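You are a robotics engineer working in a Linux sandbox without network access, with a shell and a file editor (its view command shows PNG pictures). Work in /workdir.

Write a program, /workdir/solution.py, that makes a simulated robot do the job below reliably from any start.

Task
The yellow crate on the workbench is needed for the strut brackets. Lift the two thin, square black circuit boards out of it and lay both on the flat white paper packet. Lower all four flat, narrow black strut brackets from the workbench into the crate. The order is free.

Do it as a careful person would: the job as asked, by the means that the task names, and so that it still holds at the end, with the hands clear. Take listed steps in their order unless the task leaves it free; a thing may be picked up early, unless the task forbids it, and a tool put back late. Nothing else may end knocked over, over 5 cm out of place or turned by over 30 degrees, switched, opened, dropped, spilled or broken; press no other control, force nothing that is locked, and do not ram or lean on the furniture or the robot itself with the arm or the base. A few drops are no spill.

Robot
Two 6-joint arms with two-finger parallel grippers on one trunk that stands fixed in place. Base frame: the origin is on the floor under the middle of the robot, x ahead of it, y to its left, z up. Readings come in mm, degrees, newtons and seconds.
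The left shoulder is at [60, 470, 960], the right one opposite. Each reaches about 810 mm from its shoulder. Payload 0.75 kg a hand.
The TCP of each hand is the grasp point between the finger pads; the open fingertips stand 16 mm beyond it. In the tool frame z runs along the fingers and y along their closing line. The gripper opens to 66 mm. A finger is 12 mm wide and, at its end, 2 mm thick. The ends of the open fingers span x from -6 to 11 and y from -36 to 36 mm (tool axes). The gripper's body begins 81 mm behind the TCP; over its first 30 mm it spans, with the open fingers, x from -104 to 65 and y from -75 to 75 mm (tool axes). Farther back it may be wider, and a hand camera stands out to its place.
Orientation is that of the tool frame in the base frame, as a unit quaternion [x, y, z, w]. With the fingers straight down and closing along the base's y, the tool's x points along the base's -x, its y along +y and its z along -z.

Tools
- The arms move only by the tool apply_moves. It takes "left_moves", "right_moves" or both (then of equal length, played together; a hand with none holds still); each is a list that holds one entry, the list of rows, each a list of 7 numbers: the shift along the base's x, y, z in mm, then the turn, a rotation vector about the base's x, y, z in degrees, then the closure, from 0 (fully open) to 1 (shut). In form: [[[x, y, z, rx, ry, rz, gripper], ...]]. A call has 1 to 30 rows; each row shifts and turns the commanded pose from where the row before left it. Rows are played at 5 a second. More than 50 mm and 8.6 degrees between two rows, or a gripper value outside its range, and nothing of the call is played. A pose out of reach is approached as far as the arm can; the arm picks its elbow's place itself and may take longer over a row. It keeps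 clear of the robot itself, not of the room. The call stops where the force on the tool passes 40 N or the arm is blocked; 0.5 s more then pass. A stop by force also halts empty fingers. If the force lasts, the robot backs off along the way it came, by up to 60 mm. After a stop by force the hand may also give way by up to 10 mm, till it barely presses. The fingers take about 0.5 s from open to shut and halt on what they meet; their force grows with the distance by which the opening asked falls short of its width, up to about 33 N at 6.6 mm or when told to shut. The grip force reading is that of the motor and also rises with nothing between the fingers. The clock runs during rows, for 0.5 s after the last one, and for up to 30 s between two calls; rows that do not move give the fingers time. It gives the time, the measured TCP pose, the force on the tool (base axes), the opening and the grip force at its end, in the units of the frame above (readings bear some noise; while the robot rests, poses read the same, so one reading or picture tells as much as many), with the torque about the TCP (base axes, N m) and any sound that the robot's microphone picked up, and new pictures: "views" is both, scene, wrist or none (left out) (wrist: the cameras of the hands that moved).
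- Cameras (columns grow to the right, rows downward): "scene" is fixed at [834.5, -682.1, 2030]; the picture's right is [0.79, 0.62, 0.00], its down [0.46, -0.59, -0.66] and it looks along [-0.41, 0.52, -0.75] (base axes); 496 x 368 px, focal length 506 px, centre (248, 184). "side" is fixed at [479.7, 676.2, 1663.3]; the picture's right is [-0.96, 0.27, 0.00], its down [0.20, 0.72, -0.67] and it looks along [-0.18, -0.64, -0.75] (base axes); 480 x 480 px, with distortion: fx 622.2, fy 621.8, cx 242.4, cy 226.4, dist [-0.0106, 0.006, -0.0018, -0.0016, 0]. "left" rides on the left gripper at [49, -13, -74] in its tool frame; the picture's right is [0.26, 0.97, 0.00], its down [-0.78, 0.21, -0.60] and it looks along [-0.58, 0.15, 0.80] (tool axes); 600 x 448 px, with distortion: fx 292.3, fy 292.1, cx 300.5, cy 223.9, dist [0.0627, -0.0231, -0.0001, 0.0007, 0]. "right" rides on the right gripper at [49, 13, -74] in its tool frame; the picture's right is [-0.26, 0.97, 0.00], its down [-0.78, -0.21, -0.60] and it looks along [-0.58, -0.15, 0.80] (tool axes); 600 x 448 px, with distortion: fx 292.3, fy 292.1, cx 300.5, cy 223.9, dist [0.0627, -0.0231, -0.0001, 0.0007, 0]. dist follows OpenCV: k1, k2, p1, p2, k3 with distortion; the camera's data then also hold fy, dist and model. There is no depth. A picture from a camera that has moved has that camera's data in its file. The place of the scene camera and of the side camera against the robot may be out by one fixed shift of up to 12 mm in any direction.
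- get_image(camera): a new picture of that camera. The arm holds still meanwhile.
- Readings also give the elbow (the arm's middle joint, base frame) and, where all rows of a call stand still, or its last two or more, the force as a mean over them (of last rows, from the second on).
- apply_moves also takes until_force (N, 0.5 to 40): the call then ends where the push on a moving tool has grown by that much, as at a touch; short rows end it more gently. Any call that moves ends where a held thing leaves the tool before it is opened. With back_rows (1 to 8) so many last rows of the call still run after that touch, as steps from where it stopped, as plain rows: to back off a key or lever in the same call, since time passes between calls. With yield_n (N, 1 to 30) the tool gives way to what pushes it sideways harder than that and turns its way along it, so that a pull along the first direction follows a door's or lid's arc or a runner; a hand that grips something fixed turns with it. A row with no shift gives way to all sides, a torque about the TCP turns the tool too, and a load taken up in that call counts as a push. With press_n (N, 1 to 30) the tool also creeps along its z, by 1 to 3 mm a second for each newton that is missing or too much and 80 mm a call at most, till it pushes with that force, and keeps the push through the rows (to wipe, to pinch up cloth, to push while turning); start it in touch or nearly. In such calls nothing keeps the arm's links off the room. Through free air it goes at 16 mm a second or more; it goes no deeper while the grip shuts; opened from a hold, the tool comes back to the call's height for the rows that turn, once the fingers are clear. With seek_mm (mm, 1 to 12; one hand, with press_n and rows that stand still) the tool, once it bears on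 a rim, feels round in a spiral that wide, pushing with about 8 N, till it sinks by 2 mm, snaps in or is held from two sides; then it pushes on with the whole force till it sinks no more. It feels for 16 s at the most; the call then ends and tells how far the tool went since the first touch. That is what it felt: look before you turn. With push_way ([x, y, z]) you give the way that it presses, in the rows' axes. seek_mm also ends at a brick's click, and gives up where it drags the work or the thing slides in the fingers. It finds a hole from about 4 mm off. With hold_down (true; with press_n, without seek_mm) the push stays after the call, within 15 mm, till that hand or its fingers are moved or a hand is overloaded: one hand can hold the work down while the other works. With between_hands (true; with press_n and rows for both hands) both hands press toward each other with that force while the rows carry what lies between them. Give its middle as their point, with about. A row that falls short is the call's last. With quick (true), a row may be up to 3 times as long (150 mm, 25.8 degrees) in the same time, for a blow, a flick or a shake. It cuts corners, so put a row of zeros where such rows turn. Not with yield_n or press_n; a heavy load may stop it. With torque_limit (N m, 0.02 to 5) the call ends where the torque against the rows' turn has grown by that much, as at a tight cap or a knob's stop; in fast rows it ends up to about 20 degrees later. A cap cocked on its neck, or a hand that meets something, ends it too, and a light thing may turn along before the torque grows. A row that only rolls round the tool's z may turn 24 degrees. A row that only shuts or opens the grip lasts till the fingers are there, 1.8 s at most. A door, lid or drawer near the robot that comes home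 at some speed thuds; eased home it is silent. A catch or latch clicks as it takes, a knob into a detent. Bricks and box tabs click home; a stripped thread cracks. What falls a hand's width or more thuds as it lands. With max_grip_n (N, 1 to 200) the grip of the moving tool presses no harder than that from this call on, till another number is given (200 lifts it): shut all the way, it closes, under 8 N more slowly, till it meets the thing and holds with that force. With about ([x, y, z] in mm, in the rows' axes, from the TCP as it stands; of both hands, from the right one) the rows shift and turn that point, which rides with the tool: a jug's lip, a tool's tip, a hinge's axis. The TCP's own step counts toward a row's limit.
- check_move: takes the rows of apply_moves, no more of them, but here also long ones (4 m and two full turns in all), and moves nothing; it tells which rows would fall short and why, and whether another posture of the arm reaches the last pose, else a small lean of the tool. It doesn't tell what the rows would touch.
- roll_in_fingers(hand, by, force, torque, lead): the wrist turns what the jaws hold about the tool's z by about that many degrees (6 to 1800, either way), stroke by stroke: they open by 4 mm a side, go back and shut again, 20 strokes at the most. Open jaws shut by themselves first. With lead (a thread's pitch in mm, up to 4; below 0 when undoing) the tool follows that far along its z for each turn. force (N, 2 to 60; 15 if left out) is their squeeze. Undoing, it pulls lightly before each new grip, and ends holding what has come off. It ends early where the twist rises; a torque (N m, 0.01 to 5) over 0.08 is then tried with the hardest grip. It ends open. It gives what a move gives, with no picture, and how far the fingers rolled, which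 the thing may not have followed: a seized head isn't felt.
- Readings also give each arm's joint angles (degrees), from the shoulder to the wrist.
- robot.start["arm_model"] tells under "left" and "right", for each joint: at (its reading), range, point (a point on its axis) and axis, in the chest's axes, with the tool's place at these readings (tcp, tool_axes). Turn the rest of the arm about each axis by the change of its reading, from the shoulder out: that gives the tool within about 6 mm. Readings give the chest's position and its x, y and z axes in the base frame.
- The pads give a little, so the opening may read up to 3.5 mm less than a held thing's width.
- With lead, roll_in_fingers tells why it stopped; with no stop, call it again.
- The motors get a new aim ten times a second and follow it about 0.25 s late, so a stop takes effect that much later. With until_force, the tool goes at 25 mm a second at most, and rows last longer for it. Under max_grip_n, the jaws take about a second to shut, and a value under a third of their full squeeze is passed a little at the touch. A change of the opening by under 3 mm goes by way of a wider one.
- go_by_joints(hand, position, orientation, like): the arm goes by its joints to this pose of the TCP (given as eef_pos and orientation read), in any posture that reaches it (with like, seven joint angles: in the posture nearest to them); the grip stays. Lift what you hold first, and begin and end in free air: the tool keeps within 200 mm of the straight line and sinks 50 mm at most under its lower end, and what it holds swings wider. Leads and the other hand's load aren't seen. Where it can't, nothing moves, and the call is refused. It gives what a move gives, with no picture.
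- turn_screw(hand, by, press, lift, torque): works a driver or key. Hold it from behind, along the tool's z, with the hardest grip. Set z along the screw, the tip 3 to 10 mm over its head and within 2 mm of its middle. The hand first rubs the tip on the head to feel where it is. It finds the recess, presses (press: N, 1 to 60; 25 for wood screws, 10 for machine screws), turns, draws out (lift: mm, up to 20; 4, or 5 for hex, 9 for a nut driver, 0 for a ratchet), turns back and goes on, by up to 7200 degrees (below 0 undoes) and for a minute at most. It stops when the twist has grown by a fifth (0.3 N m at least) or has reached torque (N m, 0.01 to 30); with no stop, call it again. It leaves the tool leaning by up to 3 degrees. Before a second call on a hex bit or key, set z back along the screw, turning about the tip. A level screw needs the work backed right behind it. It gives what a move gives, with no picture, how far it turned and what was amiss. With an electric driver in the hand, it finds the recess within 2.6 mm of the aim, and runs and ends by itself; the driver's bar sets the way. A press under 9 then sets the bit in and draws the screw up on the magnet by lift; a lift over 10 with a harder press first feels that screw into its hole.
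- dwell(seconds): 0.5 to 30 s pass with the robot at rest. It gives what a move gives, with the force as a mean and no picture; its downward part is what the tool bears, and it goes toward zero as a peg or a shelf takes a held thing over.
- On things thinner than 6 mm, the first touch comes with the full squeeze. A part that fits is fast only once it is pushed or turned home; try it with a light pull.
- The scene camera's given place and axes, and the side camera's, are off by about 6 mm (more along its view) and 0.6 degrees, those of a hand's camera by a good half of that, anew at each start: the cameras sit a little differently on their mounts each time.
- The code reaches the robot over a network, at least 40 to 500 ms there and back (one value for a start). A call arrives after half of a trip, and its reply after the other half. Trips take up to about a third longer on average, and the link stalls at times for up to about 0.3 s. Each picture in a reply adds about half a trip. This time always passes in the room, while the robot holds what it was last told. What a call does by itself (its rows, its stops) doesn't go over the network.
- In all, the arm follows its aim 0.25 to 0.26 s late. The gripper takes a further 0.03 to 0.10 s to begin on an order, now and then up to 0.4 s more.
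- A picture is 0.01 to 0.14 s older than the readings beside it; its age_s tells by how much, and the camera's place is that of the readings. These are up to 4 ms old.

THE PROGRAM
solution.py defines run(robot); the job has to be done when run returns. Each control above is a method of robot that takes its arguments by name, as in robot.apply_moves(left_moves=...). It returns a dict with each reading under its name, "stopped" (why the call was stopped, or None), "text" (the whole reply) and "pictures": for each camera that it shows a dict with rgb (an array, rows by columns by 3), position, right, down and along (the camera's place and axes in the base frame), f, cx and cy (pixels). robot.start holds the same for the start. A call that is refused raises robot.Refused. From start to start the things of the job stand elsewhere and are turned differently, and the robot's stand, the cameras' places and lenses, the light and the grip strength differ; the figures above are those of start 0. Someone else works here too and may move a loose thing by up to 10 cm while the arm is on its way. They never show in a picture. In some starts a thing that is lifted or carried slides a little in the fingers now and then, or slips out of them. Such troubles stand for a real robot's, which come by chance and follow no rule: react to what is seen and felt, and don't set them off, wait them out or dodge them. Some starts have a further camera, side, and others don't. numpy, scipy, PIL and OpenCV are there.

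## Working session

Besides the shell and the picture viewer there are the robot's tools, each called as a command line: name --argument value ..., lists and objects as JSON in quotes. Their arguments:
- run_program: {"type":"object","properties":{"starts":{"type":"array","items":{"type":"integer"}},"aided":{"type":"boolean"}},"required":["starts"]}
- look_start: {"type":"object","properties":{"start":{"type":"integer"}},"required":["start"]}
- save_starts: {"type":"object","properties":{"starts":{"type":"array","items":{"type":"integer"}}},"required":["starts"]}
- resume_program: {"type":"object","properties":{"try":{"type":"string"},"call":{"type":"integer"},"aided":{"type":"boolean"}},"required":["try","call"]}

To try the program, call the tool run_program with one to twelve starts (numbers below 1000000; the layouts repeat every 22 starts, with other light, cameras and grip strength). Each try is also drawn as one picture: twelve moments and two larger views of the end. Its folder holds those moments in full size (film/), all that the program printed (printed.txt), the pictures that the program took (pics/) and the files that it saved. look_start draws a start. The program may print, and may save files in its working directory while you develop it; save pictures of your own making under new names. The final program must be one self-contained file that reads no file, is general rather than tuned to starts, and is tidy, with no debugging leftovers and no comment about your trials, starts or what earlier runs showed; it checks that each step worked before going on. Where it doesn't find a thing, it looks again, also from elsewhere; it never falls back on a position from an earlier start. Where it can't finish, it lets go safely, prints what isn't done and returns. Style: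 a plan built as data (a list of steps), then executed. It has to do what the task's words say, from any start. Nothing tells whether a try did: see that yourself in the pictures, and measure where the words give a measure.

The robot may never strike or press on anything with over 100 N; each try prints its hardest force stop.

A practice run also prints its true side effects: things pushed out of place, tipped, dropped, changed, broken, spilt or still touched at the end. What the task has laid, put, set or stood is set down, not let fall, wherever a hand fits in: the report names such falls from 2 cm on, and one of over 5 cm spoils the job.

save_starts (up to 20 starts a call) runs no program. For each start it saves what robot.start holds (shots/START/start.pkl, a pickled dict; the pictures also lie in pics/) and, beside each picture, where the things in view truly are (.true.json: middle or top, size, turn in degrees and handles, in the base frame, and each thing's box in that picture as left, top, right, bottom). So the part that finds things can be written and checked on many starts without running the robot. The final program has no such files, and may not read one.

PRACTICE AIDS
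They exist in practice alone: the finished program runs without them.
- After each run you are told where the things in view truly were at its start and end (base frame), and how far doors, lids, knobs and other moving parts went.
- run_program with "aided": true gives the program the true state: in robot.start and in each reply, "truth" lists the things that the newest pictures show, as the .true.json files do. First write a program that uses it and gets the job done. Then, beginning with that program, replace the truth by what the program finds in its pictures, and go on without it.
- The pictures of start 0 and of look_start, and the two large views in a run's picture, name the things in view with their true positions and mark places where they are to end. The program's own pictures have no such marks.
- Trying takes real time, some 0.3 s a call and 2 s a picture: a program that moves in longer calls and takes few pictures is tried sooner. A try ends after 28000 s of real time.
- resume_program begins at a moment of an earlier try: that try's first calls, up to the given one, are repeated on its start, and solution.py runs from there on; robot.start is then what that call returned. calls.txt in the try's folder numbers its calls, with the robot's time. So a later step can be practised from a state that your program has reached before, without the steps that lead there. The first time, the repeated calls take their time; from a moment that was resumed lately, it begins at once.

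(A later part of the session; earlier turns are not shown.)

```bash
cd /workdir && cat src/a_geometry.py src/b_vision.py
```

```text
"""Lay the crate's two circuit boards on the paper packet, then lower the four brackets into it.

The fixed cameras tell roughly where things are. The hand camera then fits the known outlines of
the things, which gives their places against the fingers and also the arm's own pose error.
Lengths are in mm, angles in degrees. A hand pose is (x, y, z, yaw, lean, roll) of the middle of
the fingertips; lean turns about the closing line, so that both tips stay at one height.
"""
from dataclasses import dataclass
from typing import Callable, NamedTuple

import cv2
import numpy as np
from scipy.ndimage import map_coordinates
from scipy.spatial.transform import Rotation

# ---------------------------------------------------------------------------------- geometry

BENCH_Z = 900.0
UP = np.array([0.0, 0.0, 1.0])
FINGERS_DOWN = np.diag([-1.0, 1.0, -1.0])


class Setback(Exception):
    """A step did not work this time; it may be tried again."""


class NoRoom(Setback):
    """The hand cannot get at a thing where it lies."""


def turn(rotation_vector):
    return Rotation.from_rotvec(rotation_vector, degrees=True).as_matrix()


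def turn_of(matrix):
    return Rotation.from_matrix(matrix).as_rotvec(degrees=True)


def wrap(angle, period=360.0):
    return (angle + period / 2) % period - period / 2


def heading(yaw):
    return np.stack([np.cos(np.radians(yaw)), np.sin(np.radians(yaw))], axis=-1)


def ramp(value, zero, one):
    return np.clip((value - zero) / (one - zero), 0.0, 1.0)


def axes_of(pose):
    """The tool's axes (as columns) for one hand pose or many."""
    angles = np.asarray(pose)[..., 3:] * [1, -1, 1]
    return Rotation.from_euler("ZYX", angles, degrees=True).as_matrix() @ FINGERS_DOWN


def raised(pose, height):
    return pose + height * np.eye(6)[2]


def carried(place, old, new):
    """Where a place (x, y, yaw) gets to when what it rides on goes from one place to another."""
    change = new[2] - old[2]
    return np.r_[new[:2] + turn(UP * change)[:2, :2] @ (place[:2] - old[:2]), place[2] + change]


def rounded_outline(length, width, radius, narrow_width=None):
    """Corner points of a rounded rectangle; its end at -x may be narrower."""
    corners = []
    for quarter, (sx, sy) in enumerate([(1, 1), (-1, 1), (-1, -1), (1, -1)]):
        across = narrow_width if narrow_width and sx < 0 else width
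        arc = radius * heading(90 * quarter + np.linspace(0, 90, 5 if radius else 1))
        corners.append(arc + [sx * (length / 2 - radius), sy * (across / 2 - radius)])
    return np.concatenate(corners)


def along_outline(outline, spacing):
    """Evenly spaced points on a closed outline."""
    closed = np.vstack([outline, outline[:1]])
    run = np.r_[0, np.cumsum(np.linalg.norm(np.diff(closed, axis=0), axis=1))]
    at = np.arange(0, run[-1], spacing)
    return np.stack([np.interp(at, run, column) for column in closed.T], axis=1)


def at_heights(outline, *heights):
    return np.concatenate([np.c_[outline, np.full(len(outline), z)] for z in heights])


def grid(xs, ys):
    return np.stack(np.meshgrid(xs, ys), axis=-1)


# ------------------------------------------------------------------------------------ things

@dataclass(eq=False)
class Kind:
    name: str
    count: int
    outline: np.ndarray
    height: float
    symmetry: float          # the smallest turn that maps the outline onto itself
    cell: float              # size of a cell of the top view in which it is searched
    convincing: float        # the quality that a match needs to count as a new find
    top: float = 0.0         # its height with what stands on it
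    width: float = 0.0       # what the fingers close on
    play: float = 0.0        # the room that the fingers leave on each side as they come down

    @property
    def half(self):
        return self.outline.max(axis=0)

    @property
    def corners(self):
        return at_heights(self.outline, 0.0, self.height)


CRATE = Kind("crate", 1, rounded_outline(139.8, 109.6, 11), 70.0, 180, 2.0, 0.4)
PACKET = Kind("packet", 1, rounded_outline(129.6, 99.7, 0), 4.7, 180, 2.0, 0.7)
BOARD = Kind("board", 2, rounded_outline(40, 40, 0), 1.5, 90, 1.0, 0.5, top=4.0, width=40.0, play=4.5)
BRACKET = Kind("bracket", 4, rounded_outline(56, 16.4, 4.9, 10.5), 8.5, 360, 1.0, 0.5, top=8.5, width=14.0, play=7.0)
KINDS = (CRATE, PACKET, BOARD, BRACKET)
CRATE_INSIDE = CRATE.half - 3.0
CRATE_OPENING = CRATE.outline * CRATE_INSIDE / CRATE.half
CRATE_FLOOR = 4.7
RIM_Z = BENCH_Z + CRATE.height


class Thing:
    """One thing of the job. Its place (x, y, yaw) is a part of the world's estimate."""

    def __init__(self, world, kind, slot):
        self.world, self.kind, self.slot = world, kind, slot
        self.known = False       # its place is known
        self.in_sight = False    # the newest hand picture showed it
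        self.fallen = False      # it slipped out of the fingers and has not been set down since
        self.misses = []         # the hand poses that have failed to take it where it lies

    @property
    def place(self):
        return self.world.mean[self.slot]

    @property
    def xy(self):
        return self.place[:2].copy()

    @property
    def base(self):
        return BENCH_Z if self.kind in (CRATE, PACKET) else self.world.ground(self.xy)

    @property
    def heaped(self):
        """Brackets put in the crate may lie on one another, so that their outlines tell little."""
        return self.kind is BRACKET and not self.fallen and self.lies_on(self.world.crate, -5)

    def to_world(self, points):
        return points @ turn(UP * self.place[2]).T + [*self.xy, self.base]

    def to_local(self, points):
        return (points - [*self.xy, self.base]) @ turn(UP * self.place[2])

    def margin(self, xy):
        """How far points lie inside its outline; below zero outside."""
        local = (np.asarray(xy)[..., :2] - self.xy) @ turn(UP * self.place[2])[:2, :2]
        return (self.kind.half - np.abs(local)).min(axis=-1)

    def lies_on(self, other, margin=0.0):
        corners = self.to_world(self.kind.corners)
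        return self.known and other.known and other.margin(corners).min() > margin


# -------------------------------------------------------------------------------------- hand

TIP = np.array([2.8, 0.0, 16.0])     # middle of the fingertips in the tool frame
FULL_OPENING = 66.0
FINGER_LENGTH = 97.0
# A finger's section at distances from its tip: its two sides, and its back beyond the opening.
FINGER_DEPTHS = (0.0, 48.0, 60.0, 72.0, FINGER_LENGTH)
FINGER_LOW_X = (-4.8, -22.6, -27.0, -31.5, -31.5)
FINGER_HIGH_X = (4.8, 21.0, 25.0, 25.0, 25.0)
FINGER_BACK = (2.5, 24.0, 24.0, 24.0, 24.0)
HAND_BOXES = (((-32, -75, -200), (28, 75, -FINGER_LENGTH)),      # slide rail
              ((25, -28, -112), (67, 28, -84)),                  # camera
              ((-120, -30, -170), (-30, 30, -116)))              # mount opposite the camera


def finger_hull(side, opening, margin, length=FINGER_LENGTH):
    """Corner points of one finger in the hand's frame, grown by a margin."""
    points = []
    for depth in (-margin, *[d for d in FINGER_DEPTHS[1:] if d < length], length):
        low, high, back = (np.interp(depth, FINGER_DEPTHS, profile)
                           for profile in (FINGER_LOW_X, FINGER_HIGH_X, FINGER_BACK))
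        points += [(x, side * (opening / 2 + y), -depth)
                   for x in (low - margin, high + margin) for y in (-margin, back + margin)]
    return np.array(points)


def fingertip_edges(opening):
    """Points on the outline of both fingertips as the hand camera sees them, each with the
    direction of its edge and a direction into the finger."""
    points, directions, inward = [], [], []
    for side in (-1, 1):
        mirror = np.array([1, side, 1])
        for start, direction, steps in (((4.8, 0, 0), (-1, 0, 0), np.linspace(1.5, 8, 10)),
                                        ((4.8, 3.3, 0), (0.2, 0.45, -1), np.linspace(2, 22, 10)),
                                        ((-4.7, 0, 0), (-0.37, 0.1, -1), np.linspace(2, 22, 10))):
            line = np.array(start) + steps[:, None] * direction
            points.append((line + [0, opening / 2, 0]) * mirror)
            directions.append(np.tile(direction * mirror, (len(steps), 1)))
            inward.append((np.array([0, 3, -14]) - line) * mirror)
    return tuple(np.concatenate(part).astype(float) for part in (points, directions, inward))


def hand_distance(points, opening):
    """Distance of points, given in the hand's frame, from the hand and the gap of its jaws."""
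    x, across, depth = points[..., 0], np.abs(points[..., 1]), -points[..., 2]
    distance = np.maximum.reduce([np.interp(depth, FINGER_DEPTHS, FINGER_LOW_X) - x,
                                  x - np.interp(depth, FINGER_DEPTHS, FINGER_HIGH_X),
                                  across - opening / 2 - np.interp(depth, FINGER_DEPTHS, FINGER_BACK),
                                  -depth])
    for low, high in HAND_BOXES:
        distance = np.minimum(distance, np.maximum(low - points, points - high).max(axis=-1))
    return distance


# ------------------------------------------------------------------------------------ vision

# Colour weights that are higher on a thing than on what surrounds it.
DARKER, GREYER, YELLOWER, BLUER = (-0.5, -0.5, 0), (-0.5, -0.5, 1), (0, 1, -1.6), (-1, 0, 1)
WOOD_BLUENESS = 0.73     # blue over green on the bench, for a camera without a tint


def sample_at(image, pixels):
    return map_coordinates(image, [pixels[..., 1], pixels[..., 0]], order=1)


class Match(NamedTuple):
    place: np.ndarray
    quality: float       # 1 where all of the thing and its border that is in view looks as it should
    in_view: float       # the share of the thing, or of its border if less, that is in view


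class Outline(NamedTuple):
    points: np.ndarray   # points of a thing's silhouette, in its own frame, whose edges were found
    pixels: np.ndarray
    normals: np.ndarray
    expected: int        # how many points were in view


class View:
    """One picture, the place of its camera, and what each pixel looks like."""

    def __init__(self, picture, tint=None):
        self.rgb = picture["rgb"].astype(np.float32)
        self.eye = np.array(picture["position"], float)
        self.axes = Rotation.from_matrix(
            np.array([picture["right"], picture["down"], picture["along"]]).T).as_matrix()
        self.focal = np.array([picture["f"], picture.get("fy", picture["f"])])
        self.centre = np.array([picture["cx"], picture["cy"]])
        self.lens = picture.get("dist", np.zeros(5))
        self.free = np.ones(self.rgb.shape[:2], np.float32)

        red, green, blue = cv2.split(cv2.GaussianBlur(self.rgb, (0, 0), 0.7) + 2)
        blueness = blue / green
        wooden = (blueness > 0.62) & (blue < 0.8 * red) & (green > 0.68 * red) & (green > 70)
        self.level, warmth, pallor = (np.median([green[wooden], (red - blue)[wooden], (blue / red)[wooden]], axis=1)
                                      if wooden.mean() > 0.02 else (200.0, 80.0, 0.57))
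        wooden &= red < 250
        self.tint = tint or (np.median(blueness[wooden]) / WOOD_BLUENESS if wooden.mean() > 0.02 else 1.0)
        blueness, light = blueness / self.tint, green / self.level
        self.yellow = (ramp(blueness, 0.64, 0.52) * ramp(green / red, 0.6, 0.68)
                       * ramp(light, 0.05, 0.1) * ramp(light, 1.0, 0.8))
        self.white = ramp(blue / red, 0.8, 0.9) * ramp(light, 0.45, 0.65)
        glossy = ramp((red - blue) / warmth, 0.6, 0.35) * ramp(light, 0.75, 0.55)
        self.dark = np.maximum(ramp(light, 0.56, 0.38), glossy) * (1 - self.yellow)
        if self.eye[2] < BENCH_Z + 500:      # from near by, the hue tells shaded wood from black
            self.dark *= 1 - ramp(blue / red / pallor, 1.12, 1.0) * ramp(light, 0.24, 0.32)
        self.wood = ramp(blue / red, 0.9, 0.8) * np.clip(1 - self.dark - self.yellow, 0, 1)
        self.grey = ramp(blueness, 0.62, 0.82)

    def depth(self, points):
        return (points - self.eye) @ self.axes[:, 2]

    def project(self, points):
        local = (points - self.eye) @ self.axes
        flat = local[..., :2] / np.maximum(local[..., 2:], 3.0)
        x, y = flat[..., 0], flat[..., 1]
        k1, k2, p1, p2, k3 = self.lens
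        r2 = np.minimum(x * x + y * y, 2.5)
        skew = np.stack([2 * p1 * x * y + p2 * (r2 + 2 * x * x),
                         2 * p2 * x * y + p1 * (r2 + 2 * y * y)], axis=-1)
        scale = 1 + r2 * (k1 + r2 * (k2 + r2 * k3))
        return (flat * scale[..., None] + np.clip(skew, -0.05, 0.05)) * self.focal + self.centre

    def silhouette(self, corners):
        return cv2.convexHull(np.clip(self.project(corners), -2e4, 2e4).round().astype(np.int32))

    def blank_out(self, corners):
        """Ignore the part of the picture that a convex body covers."""
        cv2.fillConvexPoly(self.free, self.silhouette(corners), 0.0)

    def behind_crate(self, points, crate):
        """Which points, in the crate or around it, its walls hide."""
        if not crate.known:
            return np.zeros(points.shape[:-1], bool)
        start = crate.to_local(points)
        ray = crate.to_local(self.eye) - start + 1e-9
        at_rim = start + ray * ((CRATE.height - start[..., 2]) / ray[..., 2])[..., None]
        near = (np.r_[-CRATE.half - 3, -5] - start) / ray
        far = (np.r_[CRATE.half + 3, CRATE.height + 2] - start) / ray
        enter, leave = np.minimum(near, far).max(axis=-1), np.maximum(near, far).min(axis=-1)
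        return np.where((np.abs(start[..., :2]) < CRATE_INSIDE).all(axis=-1),
                        (np.abs(at_rim[..., :2]) > CRATE_INSIDE - 1.5).any(axis=-1),
                        (enter < leave) & (leave > 0))

    def top_view(self, thing, points):
        """For points on a plane: do they look like a thing, like its surroundings, and are they
        in view at all? Other known things hide them."""
        world, pixels = thing.world, np.clip(self.project(points), -9, 9999).astype(np.float32)

        def sample(layer):
            return cv2.remap(layer, pixels, None, cv2.INTER_LINEAR)

        if thing is world.crate:
            return sample(self.yellow), 1 - sample(self.yellow), sample(self.free) * (self.depth(points) > 20)
        free = self.free.copy()
        for part in world.parts:
            corners = part.to_world(part.kind.corners)
            if part.known and part is not thing and self.depth(corners).min() > 20:
                cv2.fillConvexPoly(free, self.silhouette(corners), 0.0)
        seen = sample(free) * (self.depth(points) > 20) * ~self.behind_crate(points, world.crate)
        if thing is world.packet:
            return sample(self.white), sample(self.wood), seen * (1 - sample(self.dark))
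        in_crate = world.crate.known & (world.crate.margin(points) > 0)
        on_packet = world.packet.known & (world.packet.margin(points) > -10)
        around = np.maximum(sample(self.wood), sample(self.white) * on_packet)
< truncated lines 336-377 >
...]
            agreeing = np.array([(layer[patch] * stencil).sum() for layer, stencil in zip(layers, stencils[k])])
            in_view = np.array([(seen[patch] * stencil).sum() for stencil in stencils[k]])
            quality = agreeing / np.maximum(in_view, 0.02) + benefit
            quality[1] += 0.35 * thing.fallen        # other parts may stick out from under it
            matches.append(Match(np.r_[places[row, column], yaws[k]], quality.min(), in_view.min()))
            offsets = (places - places[row, column]) @ turn(UP * yaws[k])[:2, :2]
            scores[:, (np.abs(offsets) < kind.half + 2).all(axis=-1)] = -9
        return matches

    def edge_pixels(self, points, directions, inward, contrast, reach):
        """Where the edges through these points really lie in the picture: which were found,
        their pixels, and their outward normals."""
        pixels = self.project(points)
        tangents = self.project(points + 1e-3 * directions) - pixels
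        tangents /= np.linalg.norm(tangents, axis=1, keepdims=True) + 1e-12
        normals = tangents[:, ::-1] * [-1, 1]
        normals *= -np.sign(((self.project(points + 1e-3 * inward) - pixels) * normals)
                            .sum(axis=1, keepdims=True))
        steps = np.arange(-reach - 1.5, reach + 1.6, 0.5)
        probes = pixels[:, None] + normals[:, None] * steps[:, None]
        layer = cv2.GaussianBlur(self.rgb @ np.float32(contrast), (0, 0), 0.8)
        profile = sum(sample_at(layer, probes + k * tangents[:, None]) for k in (-1, 0, 1)) / 3
        free = sample_at(self.free, probes) > 0.99
        fall = (profile[:, :-4] - profile[:, 4:]) * (free[:, :-4] & free[:, 4:])
        steps = steps[2:-2]
        peak = (fall * np.exp(-0.5 * (steps / reach) ** 2)).argmax(axis=1).clip(1, len(steps) - 2)
        before, top, after = (fall[np.arange(len(peak)), peak + k] for k in (-1, 0, 1))
        found = ((top > 0.04 * self.level) & (np.minimum(before, after) > 0)
                 & (top > np.maximum(before, after) - 1))
        bend = np.minimum(before - 2 * top + after, -1e-3)
        offsets = steps[peak] + 0.5 * np.clip(0.5 * (before - after) / bend, -1, 1)
        return found, pixels + normals * offsets[:, None], normals

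    def outline_of(self, thing, reach):
        """The edges in the picture, up to so many pixels from a thing's expected silhouette."""
        corners = thing.to_world(thing.kind.corners)
        drop = np.maximum(self.eye[2] - corners[:, 2:], 1.0)
        flat = ((corners[:, :2] - self.eye[:2]) / drop).astype(np.float32)
        hull = corners[cv2.convexHull(flat, returnPoints=False)[:, 0]]
        spacing = 4 * np.linalg.norm(corners.mean(axis=0) - self.eye) / self.focal[0]
        points = along_outline(hull, spacing)
        directions = np.roll(points, -1, axis=0) - np.roll(points, 1, axis=0)
        usable = ((np.linalg.norm(directions, axis=1) > 1.85 * spacing) & (self.depth(points) > 20)
                  & (sample_at(self.free, self.project(points)) > 0.99))
        crate = thing.world.crate
        if thing is not crate:
            usable &= ~self.behind_crate(points, crate)
        contrast = (YELLOWER if thing.kind is CRATE else BLUER if thing.kind is PACKET
                    else GREYER if thing.lies_on(crate) else DARKER)
        found, pixels, normals = self.edge_pixels(points, directions, corners.mean(axis=0) - points,
                                                  contrast, reach)
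        found &= usable
        return Outline(thing.to_local(points[found]), pixels[found], normals[found], usable.sum())

    def misfit(self, points, pixels, normals):
        """By how many pixels the edges found lie off, and how that changes as the points move."""
        expected = self.project(points)
        slopes = [((self.project(points + 0.01 * axis) - expected) * normals).sum(axis=1) / 0.01
                  for axis in np.eye(3)]
        return ((pixels - expected) * normals).sum(axis=1), np.stack(slopes, axis=1)

    def eye_from_fingertips(self, opening):
        """With the view placed in the hand's frame: where the camera really sits, or None."""
        points, directions, inward = fingertip_edges(opening)
        normals = self.edge_pixels(points, directions, inward, DARKER, 2)[2]
        shifts = np.stack(np.meshgrid(*[np.arange(-10, 10.1, 0.8)] * 3), axis=-1).reshape(-1, 3)
        pixels = self.project(points - shifts[:, None])
        light = cv2.GaussianBlur(self.rgb[..., 1], (0, 0), 1.0)
        outside, inside = (cv2.remap(light, (pixels + k * normals).astype(np.float32), None,
                                     cv2.INTER_LINEAR) for k in (2, -2))
        self.eye = self.eye + shifts[np.sqrt(np.maximum(outside - inside, 0)).sum(axis=1).argmax()]
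        for reach in (4, 3, 2, 2):
            found, pixels, normals = self.edge_pixels(points, directions, inward, DARKER, reach)
            errors, slopes = self.misfit(points, pixels, normals)
            weights = found / (1 + errors ** 2)
            self.eye = self.eye - np.linalg.solve((slopes.T * weights) @ slopes + np.eye(3),
                                                  (slopes.T * weights) @ errors)
        agreement = (found & (np.abs(errors) < 1)).reshape(2, 3, -1).mean(axis=2)
        return self.eye if agreement[:, 0].min() > 0.5 and agreement.mean() > 0.62 else None


class World:
    """A Kalman estimate of the places of the things and of each arm's pose error.

    An arm's error is six joint offsets, an offset in height, and a small remainder (a shift
    and a turn of the hand) that changes with the posture.
    """

    ARM_SPREAD = np.array([1.5, 1.5, 2, 3, 3, 3, 4, 1.5, 1.5, 1.2, 0.4, 0.4, 0.4])
    GOOD, POOR = 0.4, 0.2        # qualities of a match

    def __init__(self):
        kinds = [kind for kind in KINDS for _ in range(kind.count)]
        self.things = [Thing(self, kind, slice(3 * k, 3 * k + 3)) for k, kind in enumerate(kinds)]
        self.crate, self.packet, *self.parts = self.things
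        first, size = 3 * len(kinds), len(self.ARM_SPREAD)
        self.arm_slots = {"left": slice(first, first + size),
                          "right": slice(first + size, first + 2 * size)}
        self.mean = np.zeros(first + 2 * size)
        self.spread = np.diag(np.r_[np.ones(first), self.ARM_SPREAD, self.ARM_SPREAD] ** 2)

    def all(self, kind):
        return [thing for thing in self.things if thing.kind is kind]

    def ground(self, xy):
        """The height of what a part would rest on there."""
        for thing, height in ((self.crate, CRATE_FLOOR), (self.packet, PACKET.height)):
            if thing.known and thing.margin(xy) > 0:
                return BENCH_Z + height
        return BENCH_Z

    def put(self, thing, place):
        """Start a thing's estimate afresh; the parts that lie on it go along."""
        place = np.array(place, float)
        place[2] = thing.place[2] + wrap(place[2] - thing.place[2], thing.kind.symmetry)
        for part in self.parts if thing not in self.parts else []:
            if part.known and thing.margin(part.xy) > 0:
                self.put(part, carried(part.place, thing.place, place))
        self.mean[thing.slot] = place
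        self.spread[thing.slot, :] = self.spread[:, thing.slot] = 0
        self.spread[thing.slot, thing.slot] = np.diag([20.0, 20.0, 10.0]) ** 2
        thing.known = True

    def trust_position(self, slot, effect):
        """Take in that an arm's errors, whatever they do to the turn, shift the hand but little."""
        block = self.spread[slot, slot]
        block -= block @ effect.T @ np.linalg.solve(
            effect @ block @ effect.T + np.diag([8.0, 8.0, 8.0]) ** 2, effect @ block)

    def let_drift(self, slot, travel):
        """Allow for nudged things, and for the part of an arm's error that follows its posture."""
        keep = np.ones(len(self.mean))
        remainder = slice(slot.stop - 6, slot.stop)
        keep[remainder] = np.exp(-(travel + 0.5) / 30)
        noise = np.zeros(len(self.mean))
        noise[:3 * len(self.things)] = np.tile([1.5, 1.5, 1.0], len(self.things)) ** 2
        noise[remainder] = (1 - keep[remainder] ** 2) * self.ARM_SPREAD[-6:] ** 2
        self.mean *= keep
        self.spread = self.spread * np.outer(keep, keep) + np.diag(noise)

    def follow(self, view, thing):
        """Look for a thing at and near its known place. Forget the place if it is not there."""
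        kind, place = thing.kind, thing.place
        for _ in range(3):
            yaws = place[2] + np.arange(-4, 5) * 4.0 / kind.cell
            if kind is BRACKET:
                yaws = np.r_[yaws[::2] + 180, yaws, yaws[::2] + 180]
            match = view.search(thing, place[:2], 12 * kind.cell, yaws, expected=True)[0]
            step, place = np.linalg.norm(match.place[:2] - place[:2]), match.place
            if step < 8 * kind.cell or match.in_view < 0.5:
                break
        beside = -thing.margin(view.eye)
        visible = match.in_view > (0.35 if beside > 50 else 0.08 if kind.count == 1 else 0.15)
        if visible and match.quality > self.GOOD:
            return match
        if thing.heaped or beside > view.eye[2] - BENCH_Z:
            return None
        inside = (at_heights(along_outline(0.97 * kind.outline, 8), kind.height - 4) if kind is CRATE else
                  at_heights(grid(*np.outer(kind.half, np.linspace(-0.8, 0.8, 9))).reshape(-1, 2), kind.height / 2))
        like, _, seen = view.top_view(thing, thing.to_world(inside)[None])
        if ((1 - like) * seen).mean() > 0.35 or visible and match.quality < self.POOR:
            thing.known = False
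        return None

    def candidates(self, view, thing, xy, radius):
        """The places where a view shows a thing like this one that is not accounted for."""
        kind = thing.kind
        yaws = np.arange(0, kind.symmetry, 7.5 if kind is BRACKET else 5.0)
        if kind is CRATE:
            steps = np.arange(-radius, radius, 5.0)
            points = np.dstack([grid(steps, steps) + xy, np.full((len(steps),) * 2, RIM_Z - 35)])
            like, _, seen = view.top_view(thing, points)
            xy = points[..., :2].reshape(-1, 2)[cv2.blur(like * seen, (25, 25)).argmax()]
            for radius in (100, 40, 20):         # its silhouette depends on where it is sought
                xy = view.search(thing, xy, radius, yaws)[0].place[:2]
        return [match.place for match in view.search(thing, xy, radius, yaws, kind.count + 2)
                if match.quality > kind.convincing and match.in_view > (0.5 if kind.count == 1 else 0.6)]

    def discover(self, view, kind, xy, radius, left_out=()):
        """Look for the things of a kind whose places are not known; return those found."""
        missing = [thing for thing in self.all(kind) if not thing.known and thing not in left_out]
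        missing.sort(key=lambda thing: not thing.fallen)
        found = []
        for place in self.candidates(view, missing[0], xy, radius)[:len(missing)] if missing else []:
            thing = min(missing, key=lambda thing: np.linalg.norm(thing.xy - place[:2]))
            self.put(thing, place)
            missing.remove(thing)
            found.append(thing)
        return found

    def observe(self, view, arm, left_out=()):
        """Bring the estimate up to date from a picture of an arm's hand camera. If a match is
        not borne out by the edges, do it again without that thing."""
        before = self.mean.copy(), self.spread.copy(), [thing.known for thing in self.things]
        arm.place_camera(view)
        guesses = self.recognise(view, arm, left_out)
        prior = self.mean.copy()
        for thing in self.things:
            thing.in_sight = thing in guesses
            if thing.in_sight and not thing.heaped:
                self.mean[thing.slot] += wrap(guesses[thing] - thing.place)
        support = self.fit_outlines(view, arm, prior, [thing for thing in guesses if not thing.heaped])
        false = [thing for thing in (self.crate, self.packet) if support.get(thing, 1) < 0.55]
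        if false:
            self.mean, self.spread, known = before
            for thing, was_known in zip(self.things, known):
                thing.known = was_known
            self.observe(view, arm, (*left_out, *false))

    def recognise(self, view, arm, left_out):
        """The rough places of the things that a hand picture shows."""
        tip, axes = arm.hand()
        ahead = (tip + axes[:, 2] * (BENCH_Z - tip[2]) / axes[2, 2])[:2]
        guesses = {}
        for kind in KINDS if tip[2] > RIM_Z + 5 else KINDS[1:]:      # from low down the crate is too near
            lost = [thing for thing in (self.crate, self.packet) if not thing.known]
            for thing in self.all(kind):
                if not thing.known or thing in left_out or any(under.margin(thing.xy) > 0 for under in lost):
                    continue
                if match := self.follow(view, thing):
                    if np.linalg.norm(match.place - thing.place) > 12:
                        self.put(thing, match.place)
                    guesses[thing] = match.place
            for thing in self.discover(view, kind, ahead, 90 + (tip[2] - BENCH_Z) * 0.7, left_out):
                guesses[thing] = thing.place.copy()
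        return guesses

    def fit_outlines(self, view, arm, prior, things):
        """The Kalman update, iterated: lay the things' silhouettes onto the picture's edges.
        Return for each thing the share of its silhouette that ends up on an edge."""
        information = known = np.linalg.inv(self.spread)
        support = {}
        for reach in (12, 8, 5, 3, 3):
            outlines = [view.outline_of(thing, reach) for thing in things]
            for _ in range(2):
                information, pull = known.copy(), known @ (prior - self.mean)
                tip, effect = arm.hand()[0], arm.error_effect()
                for thing, outline in zip(things, outlines):
                    points = thing.to_world(outline.points)
                    errors, slopes = view.misfit(points, outline.pixels, outline.normals)
                    support[thing] = (np.abs(errors) < 1.5).sum() / max(outline.expected, 1)
                    rows = np.zeros((len(points), len(self.mean)))
                    about_thing = np.cross(points - [*thing.xy, 0], slopes)[:, 2]
                    rows[:, thing.slot] = np.c_[slopes[:, :2], np.radians(about_thing)]
                    about_tip = np.radians(np.cross(points - tip, slopes))
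                    rows[:, arm.slot] = -np.c_[slopes, about_tip] @ effect
                    weighted = rows.T / (1 + (4 * errors / reach) ** 2)
                    information += weighted @ rows
                    pull += weighted @ errors
                self.mean += np.linalg.solve(information, pull)
                arm.place_camera(view)
        self.spread = np.linalg.inv(information)
        return support
```

```bash
cd /workdir && sed -n 105,160p src/b_vision.py
```

```text
            if part.known and part is not thing and self.depth(corners).min() > 20:
                cv2.fillConvexPoly(free, self.silhouette(corners), 0.0)
        seen = sample(free) * (self.depth(points) > 20) * ~self.behind_crate(points, world.crate)
        if thing is world.packet:
            return sample(self.white), sample(self.wood), seen * (1 - sample(self.dark))
        in_crate = world.crate.known & (world.crate.margin(points) > 0)
        on_packet = world.packet.known & (world.packet.margin(points) > -10)
        around = np.maximum(sample(self.wood), sample(self.white) * on_packet)
        return (np.where(in_crate, sample(self.grey), sample(self.dark)),
                np.where(in_crate, 1 - sample(self.grey), around), seen)

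    def stencils(self, kind, middle, yaw, size):
        """Weights for the inside of a thing and for a border round it, in the top view. The
        crate's floor is left out, for it shines and things lie on it."""
        def covered_by(corners):
            rays = (corners - UP * kind.height / 2) @ turn(UP * yaw).T + middle - self.eye
            shadow = self.eye + rays * ((middle[2] - self.eye[2]) / np.minimum(rays[:, 2:], -10))
            hull = cv2.convexHull((((shadow - middle)[:, :2] / kind.cell + size) * 16).astype(np.int32))
            return cv2.fillConvexPoly(np.zeros((2 * size + 1,) * 2, np.uint8), hull, 255, cv2.LINE_AA, 4) >= 192

        inside = covered_by(kind.corners)
        gap = cv2.distanceTransform(np.uint8(~inside), cv2.DIST_L2, 3)
        border = ramp(gap, 0.0, 3.0) * ramp(gap, 7.0, 4.0)
        if kind is CRATE:
            inside &= ~(covered_by(at_heights(CRATE_OPENING, CRATE_FLOOR))
                        & covered_by(at_heights(CRATE_OPENING, kind.height)))
        return np.float32(inside / max(inside.sum(), 1)), border / max(border.sum(), 1)

    def search(self, thing, xy, radius, yaws, count=1, expected=False):
        """The best matches for a thing near a point. Where it is expected at that point and at
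        the middle one of the yaws, a match pays for straying, and little for what is out of view."""
        kind = thing.kind
        pull, benefit = (0.002, 0.6) if expected else (0.0, 0.0)
        middle = np.r_[xy, BENCH_Z + (kind.height / 2 if kind is CRATE else 5.5)]
        size = int((np.linalg.norm(kind.half) + kind.height) / kind.cell) + 8
        reach = int(radius / kind.cell)
        steps = np.arange(-reach - size, reach + size + 1) * kind.cell
        points = np.dstack([grid(steps, steps), np.zeros((len(steps),) * 2)]) + middle
        like, around, seen = self.top_view(thing, points)
        layers = [((2 * layer - 1 - benefit) * seen).astype(np.float32) for layer in (like, around)]
        stencils = [self.stencils(kind, middle, yaw, size) for yaw in yaws]
        fits = np.array([sum(cv2.matchTemplate(layer, stencil, cv2.TM_CCORR)
                             for layer, stencil in zip(layers, pair)) for pair in stencils]) / 2
        places = points[size:-size, size:-size, :2]
        off_yaw = np.abs(wrap(np.asarray(yaws) - yaws[len(yaws) // 2], 180))
        scores = fits - pull * (np.linalg.norm(places - xy, axis=-1) + off_yaw[:, None, None])
        matches = []
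        for _ in range(count):
            k, row, column = np.unravel_index(scores.argmax(), scores.shape)
            patch = np.s_[row:row + 2 * size + 1, column:column + 2 * size + 1]
            agreeing = np.array([(layer[patch] * stencil).sum() for layer, stencil in zip(layers, stencils[k])])
            in_view = np.array([(seen[patch] * stencil).sum() for stencil in stencils[k]])
            quality = agreeing / np.maximum(in_view, 0.02) + benefit
            quality[1] += 0.35 * thing.fallen        # other parts may stick out from under it
            matches.append(Match(np.r_[places[row, column], yaws[k]], quality.min(), in_view.min()))
            offsets = (places - places[row, column]) @ turn(UP * yaws[k])[:2, :2]
```

```bash
cd /workdir && cat src/c_arm.py
```

```text
# --------------------------------------------------------------------------------------- arm

class Load(NamedTuple):
    """A held part, with the middle of its underside and its axes in the hand's frame."""
    thing: Thing
    middle: np.ndarray
    axes: np.ndarray

    @property
    def corners(self):
        return self.thing.kind.corners @ self.axes.T + self.middle

    def distance(self, points):
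        """How far points are from it, allowing for its sinking in the fingers."""
        local = (points - self.middle) @ self.axes
        return np.maximum((np.abs(local[..., :2]) - self.thing.kind.half).max(axis=-1), -local[..., 2] - 8)


class Arm:
    """One arm: its kinematics, its soft joints and its hand camera."""

    # A moving joint trails its command by about this much; the shoulder also sags.
    FRICTION = np.array([0.14, 1.1, 0.35, 0.1, 0.12, 0.1])
    SAG = np.array([0.0, -0.22, -0.3, 0.0, 0.05, 0.0])
    FULL_STRETCH = 6.0       # stay this far short of the straight arm

    def __init__(self, robot, side, world):
        self.robot, self.side, self.world = robot, side, world
        self.slot = world.arm_slots[side]
        start = robot.start
        model = start["arm_model"][side]
        real = [k for k, axis in enumerate(model["axis"]) if any(axis)]
        chest = np.array(start["chest position"])
        self.model_joints = np.array(model["at"])[real]
        self.limits = np.array(model["range"])[real]
        self.pivots = np.array(model["point"])[real] + chest
        self.spindles = np.array(model["axis"])[real]
        self.spindles /= np.linalg.norm(self.spindles, axis=1, keepdims=True)
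        self.model_axes = Rotation.from_matrix(np.array(model["tool_axes"]).T).as_matrix()
        self.model_tip = np.array(model["tcp"]) + chest + self.model_axes @ TIP
        self.shoulder, elbow, wrist = self.pivots[[1, 2, 4]]
        self.upper_arm = np.linalg.norm(elbow - self.shoulder)
        self.forearm = np.linalg.norm(wrist - elbow)
        self.hand_length = np.linalg.norm(self.model_tip - wrist)
        self.longest = self.upper_arm + self.forearm - self.FULL_STRETCH

        self.joints = self.model_joints
        self.read(start)
        self.friction, self.sag, self.lead = self.FRICTION.copy(), self.SAG.copy(), self.SAG.copy()
        self.command, self.command_is_sure = self.tool_at(self.joints + self.lead), True
        self.closure = max(1 - self.opening / FULL_OPENING, 0.0)
        self.load = None
        self.rest_pose = np.array([self.shoulder[0] + 240, self.shoulder[1], BENCH_Z + 240, 0, 0, 0])
        tip, axes = self.chain(self.joints)[:2]
        camera = View(start["pictures"][side])
        self.eye, self.eye_axes = (camera.eye - tip) @ axes, axes.T @ camera.axes
        self.eye_checked, self.tint = False, None
        self.joints_at_look = self.joints
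        world.trust_position(self.slot, self.error_effect()[:3])

    # ---- kinematics

    def chain(self, joints):
        """Fingertip, tool axes, Jacobian and joint places for joint angles."""
        turns = turn(self.spindles * (joints - self.model_joints)[:, None])
        rotation, shift, spindles, pivots = np.eye(3), np.zeros(3), [], []
        for spindle, pivot, step in zip(self.spindles, self.pivots, turns):
            spindles.append(rotation @ spindle)
            pivots.append(rotation @ pivot + shift)
            shift, rotation = shift + rotation @ (pivot - step @ pivot), rotation @ step
        tip, spindles, pivots = rotation @ self.model_tip + shift, np.array(spindles), np.array(pivots)
        jacobian = np.vstack([np.radians(np.cross(spindles, tip - pivots)).T, spindles.T])
        return tip, rotation @ self.model_axes, jacobian, pivots

    def tool_at(self, joints):
        tip, axes = self.chain(joints)[:2]
        return tip - axes @ TIP, axes

    def solve(self, tip, axes, joints):
        """Joint angles, near the given ones, for a fingertip place and tool axes."""
        weights, joints = np.array([1, 1, 1, 0.3, 0.3, 0.3]), joints.copy()
        for _ in range(60):
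            at, turned, jacobian, _ = self.chain(joints)
            error = np.r_[tip - at, turn_of(axes @ turned.T)] * weights
            jacobian = jacobian * weights[:, None]
            step = np.linalg.solve(jacobian.T @ jacobian + 1e-3 * np.eye(6), jacobian.T @ error)
            joints += step * min(1, 10 / (np.abs(step).max() + 1e-9))
            if np.abs(step).max() < 0.005:
                break
        return joints

    def hand(self):
        """Where the fingertips really are, and the tool's axes."""
        error = self.world.mean[self.slot]
        tip, axes = self.chain(self.joints + error[:6])[:2]
        return tip + UP * error[6] + error[7:10], turn(error[10:]) @ axes

    def error_effect(self):
        """How the hand shifts and turns with each part of the arm's error."""
        jacobian = self.chain(self.joints + self.world.mean[self.slot][:6])[2]
        return np.c_[jacobian, np.r_[UP, 0, 0, 0], np.eye(6)]

    def bearing(self, xy):
        offset = np.asarray(xy)[..., :2] - self.shoulder[:2]
        return np.degrees(np.arctan2(offset[..., 1], offset[..., 0]))

    @property
    def pose(self):
        tip, axes = self.hand()
        yaw, pitch, roll = Rotation.from_matrix(axes @ FINGERS_DOWN).as_euler("ZYX", degrees=True)
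        return np.r_[tip, self.bearing(tip) + wrap(yaw - self.bearing(tip)), -pitch, roll]

    def posture(self, poses):
        """For hand poses: the wrist's distance from the shoulder, and the bend of the wrist."""
        fingers = axes_of(poses)[..., 2]
        wrist = poses[..., :3] - self.hand_length * fingers
        span = wrist - self.shoulder
        stretch = np.linalg.norm(span, axis=-1)
        cosine = (self.forearm ** 2 + stretch ** 2 - self.upper_arm ** 2) / (2 * self.forearm * stretch)
        rise = np.arcsin(span[..., 2] / stretch) - np.arccos(np.clip(cosine, -1, 1))
        outward = (heading(self.bearing(wrist)) * fingers[..., :2]).sum(axis=-1)
        return stretch, np.degrees(np.arccos(np.cos(rise) * outward + np.sin(rise) * fingers[..., 2]))

    def strain(self, poses):
        """A cost that grows as hand poses near the arm's limits. Near full stretch the elbow's
        friction also reads as a force that may stop a move."""
        stretch, bend = self.posture(poses)
        beyond, twist = stretch - self.longest, np.abs(poses[..., 3] - self.bearing(poses))
        excesses = (beyond + 35) / 20, (beyond + 7) / 2, (bend - self.limits[4, 1] + 12) / 2, (twist - 145) / 4
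        return 3 * ramp(beyond, -23, -8) + sum(np.maximum(excess, 0) ** 2 for excess in excesses)

    def joints_for(self, pose, near):
        """The joint readings that put the hand at a pose, tilted outward if it must be."""
        error = self.world.mean[self.slot]
        tip, axes = pose[:3], axes_of(pose)
        across = np.r_[heading(self.bearing(tip) - 90), 0]
        for _ in range(200):
            if np.linalg.norm(tip - self.hand_length * axes[:, 2] - self.shoulder) < self.longest + 1:
                break
            axes = turn(0.25 * across) @ axes
        else:
            raise Setback("a place is out of the arm's reach")
        joints = self.solve(tip - UP * error[6] - error[7:10], turn(-error[10:]) @ axes,
                            near + error[:6]) - error[:6]
        return np.clip(joints, self.limits[:, 0] + 2, self.limits[:, 1] - 2)

    # ---- motion

    def read(self, reply):
        axes = Rotation.from_quat(reply[self.side + "_orientation"]).as_matrix()
        near = np.delete(reply[self.side + "_joint angles"], 2)
        self.joints = self.solve(reply[self.side + "_eef_pos"] + axes @ TIP, axes, near)
        self.opening = reply[self.side + "_opening"]

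    def send(self, aims, rest=1, **options):
        """Play rows through commanded joint angles; raise if the robot cuts them short."""
        rows = []
        for aim in aims:
            tcp, axes = self.tool_at(aim)
            step = np.r_[tcp - self.command[0], turn_of(axes @ self.command[1].T)]
            parts = int(max(np.linalg.norm(step[:3]) / 45, np.linalg.norm(step[3:]) / 8)) + 1
            rows += [[*(step / parts).tolist(), self.closure]] * parts
            self.command = tcp, axes
        rows += [[0.0] * 6 + [self.closure]] * rest
        for first in range(0, len(rows), 30):
            reply = self.robot.apply_moves(**{self.side + "_moves": [rows[first:first + 30]]},
                                           views="none", **options)
            self.read(reply)
            if reply["stopped"] or "out of reach" in reply["text"]:
                self.lead, self.command_is_sure = self.sag.copy(), False
                self.command = self.tool_at(self.joints + self.lead)
                raise Setback(reply["stopped"] or "a place is out of the arm's reach")
        if len(aims):
            self.lead = aims[-1] - self.joints

    def drive(self, path, in_free_air=True):
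        """Go through joint angles. Each joint's command leads by the friction that it has to
        overcome; what the joints miss in free air improves that lead. After a stop, which resets
        the command, it tells instead where the command stands."""
        moved_from, direction, aims = self.joints.copy(), np.zeros(6), []
        resting = np.r_[self.lead[0], self.sag[1], self.lead[2:]]
        for joints in path:
            moving = np.abs(joints - moved_from) > 0.08
            direction[moving] = np.sign(joints - moved_from)[moving]
            moved_from[moving] = joints[moving]
            aims.append(joints + np.where(direction, self.sag + direction * self.friction, resting))
        self.send(aims)
        if in_free_air and not self.command_is_sure:
            self.lead, self.command_is_sure = aims[-1] - path[-1], True
            self.command = self.tool_at(self.joints + self.lead)
        elif in_free_air:
            missed = np.clip(path[-1] - self.joints, -1, 1)
            self.sag += 0.65 * missed * np.abs(direction)
            self.friction = np.clip(self.friction + 0.2 * missed * direction, 0, 2 * self.FRICTION)

    def move(self, *poses, step=20.0, in_free_air=True):
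        """Go along straight lines through hand poses."""
        path, here = [self.joints], self.pose
        for pose in poses:
            change = pose - here
            count = int(max(np.linalg.norm(change[:3]) / step, np.linalg.norm(change[3:]) / 6)) + 1
            for k in range(count):
                path.append(self.joints_for(here + change * (k + 1) / count, path[-1]))
            here = pose
        if poses:
            self.drive(path[1:], in_free_air)

    def settle(self, pose, height):
        """Halt over a pose, with every joint but the shoulder where it will be in that pose."""
        for _ in range(5):
            goal = self.joints_for(pose, self.joints)
            effect, astray = self.chain(goal)[2], self.joints - goal
            shift, tilt = (effect @ (astray * [1, 0, 1, 1, 1, 1])).reshape(2, 3) @ turn(UP * pose[3])
            high_enough = abs(effect[2, 1] * astray[1] - height) < 4
            if high_enough and (np.abs([*shift, *tilt]) < [2.5, 1, 2.5, 0.35, 1.5, 2]).all():
                return
            goal[1] = self.joints[1] if high_enough else goal[1] + height / effect[2, 1]
            self.drive(np.linspace(self.joints, goal, 3)[1:])

    def touch_down(self, pose):
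        """Lower the settled hand with the shoulder alone, which keeps it level, till it sinks no
        more. Return how high over the pose it touched; it is left pressing lightly."""
        aim = self.joints + self.lead
        landing = self.joints_for(pose, self.joints)[1] + self.sag[1] + self.friction[1]
        for nudge in range(6):
            before, start = self.pose[2], aim.copy()
            aim[1] = landing + 0.2 + 0.6 * nudge
            self.send(np.linspace(start, aim, 2 if nudge else 6)[1:])
            if nudge and before - self.pose[2] < 0.8:
                return self.pose[2] - pose[2]
        raise Setback("the hand met nothing where it should touch")

    def ease(self):
        """Stop pressing."""
        self.send([self.joints + self.sag], rest=0)

    def set_opening(self, opening):
        self.closure = float(np.clip(1 - opening / FULL_OPENING, 0, 1))
        self.send([], rest=3)

    def grip(self, force):
        self.closure = 1.0
        self.send([], rest=6, max_grip_n=force)

    @property
    def held(self):
        return [self.load.thing] if self.load else []

    def holds(self, kind):
        return -7 < self.opening + 1 - kind.width < 5

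    def take(self, thing):
        """Note that the closed fingers hold a part, which they have centred and lined up."""
        tip, axes = self.hand()
        yaw = self.pose[3] + wrap(thing.place[2] - self.pose[3] + 45, 360) // 90 * 90
        middle = (np.r_[thing.xy, max(thing.base, tip[2] - 4)] - tip) @ axes * [1, 0, 1]
        self.load = Load(thing, middle, axes.T @ turn(UP * yaw))
        thing.known, thing.misses = False, []

    def load_place(self):
        """The place (x, y, yaw) over which the held part is."""
        tip, axes = self.hand()
        along = axes @ self.load.axes[:, 0]
        return np.r_[(tip + axes @ self.load.middle)[:2], np.degrees(np.arctan2(along[1], along[0]))]

    # ---- sight

    def place_camera(self, view):
        tip, axes = self.hand()
        view.eye, view.axes = tip + axes @ self.eye, axes @ self.eye_axes

    def blank_out_hand(self, view):
        """Hide the fingers and their load in a view that is placed in the hand's frame."""
        for side in (-1, 1):
            view.blank_out(finger_hull(side, self.opening, 1.5 if self.eye_checked else 6, 72))
        if self.load:
            slack = np.array([[x, y, 0] for x in (-10, 10) for y in (-4, 4)])
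            view.blank_out((self.load.corners[:, None] + slack).reshape(-1, 3))

    def look(self):
        """Take a picture with the hand camera and update the world from it."""
        view = View(self.robot.get_image(camera=self.side)["pictures"][self.side], self.tint)
        view.eye, view.axes, self.tint = self.eye, self.eye_axes, view.tint
        if not self.eye_checked and not self.load:
            eye = view.eye_from_fingertips(self.opening)
            if eye is not None:
                self.eye, self.eye_checked = eye, True
            view.eye = self.eye
        self.blank_out_hand(view)
        self.world.let_drift(self.slot, np.linalg.norm(self.joints - self.joints_at_look))
        self.joints_at_look = self.joints
        self.world.observe(view, self, self.held)
        return view

    def blank_out_in(self, view):
        """Hide this arm in the view of a fixed camera."""
        tip, axes, _, pivots = self.chain(self.joints)
        cube = np.array([[x, y, z] for x in (-1, 1) for y in (-1, 1) for z in (-1, 1)])
        bodies = [finger_hull(side, self.opening, 12) @ axes.T + tip for side in (-1, 1)]
        bodies += [np.where(cube < 0, np.subtract(low, 12), np.add(high, 12)) @ axes.T + tip
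                   for low, high in HAND_BOXES]
        bodies += [np.concatenate([pivots[a] + 40 * cube, pivots[b] + 40 * cube])
                   for a, b in ((1, 2), (2, 4), (4, 5))]
        for body in bodies:
            if view.depth(body).min() > 20:
                view.blank_out(body)
```

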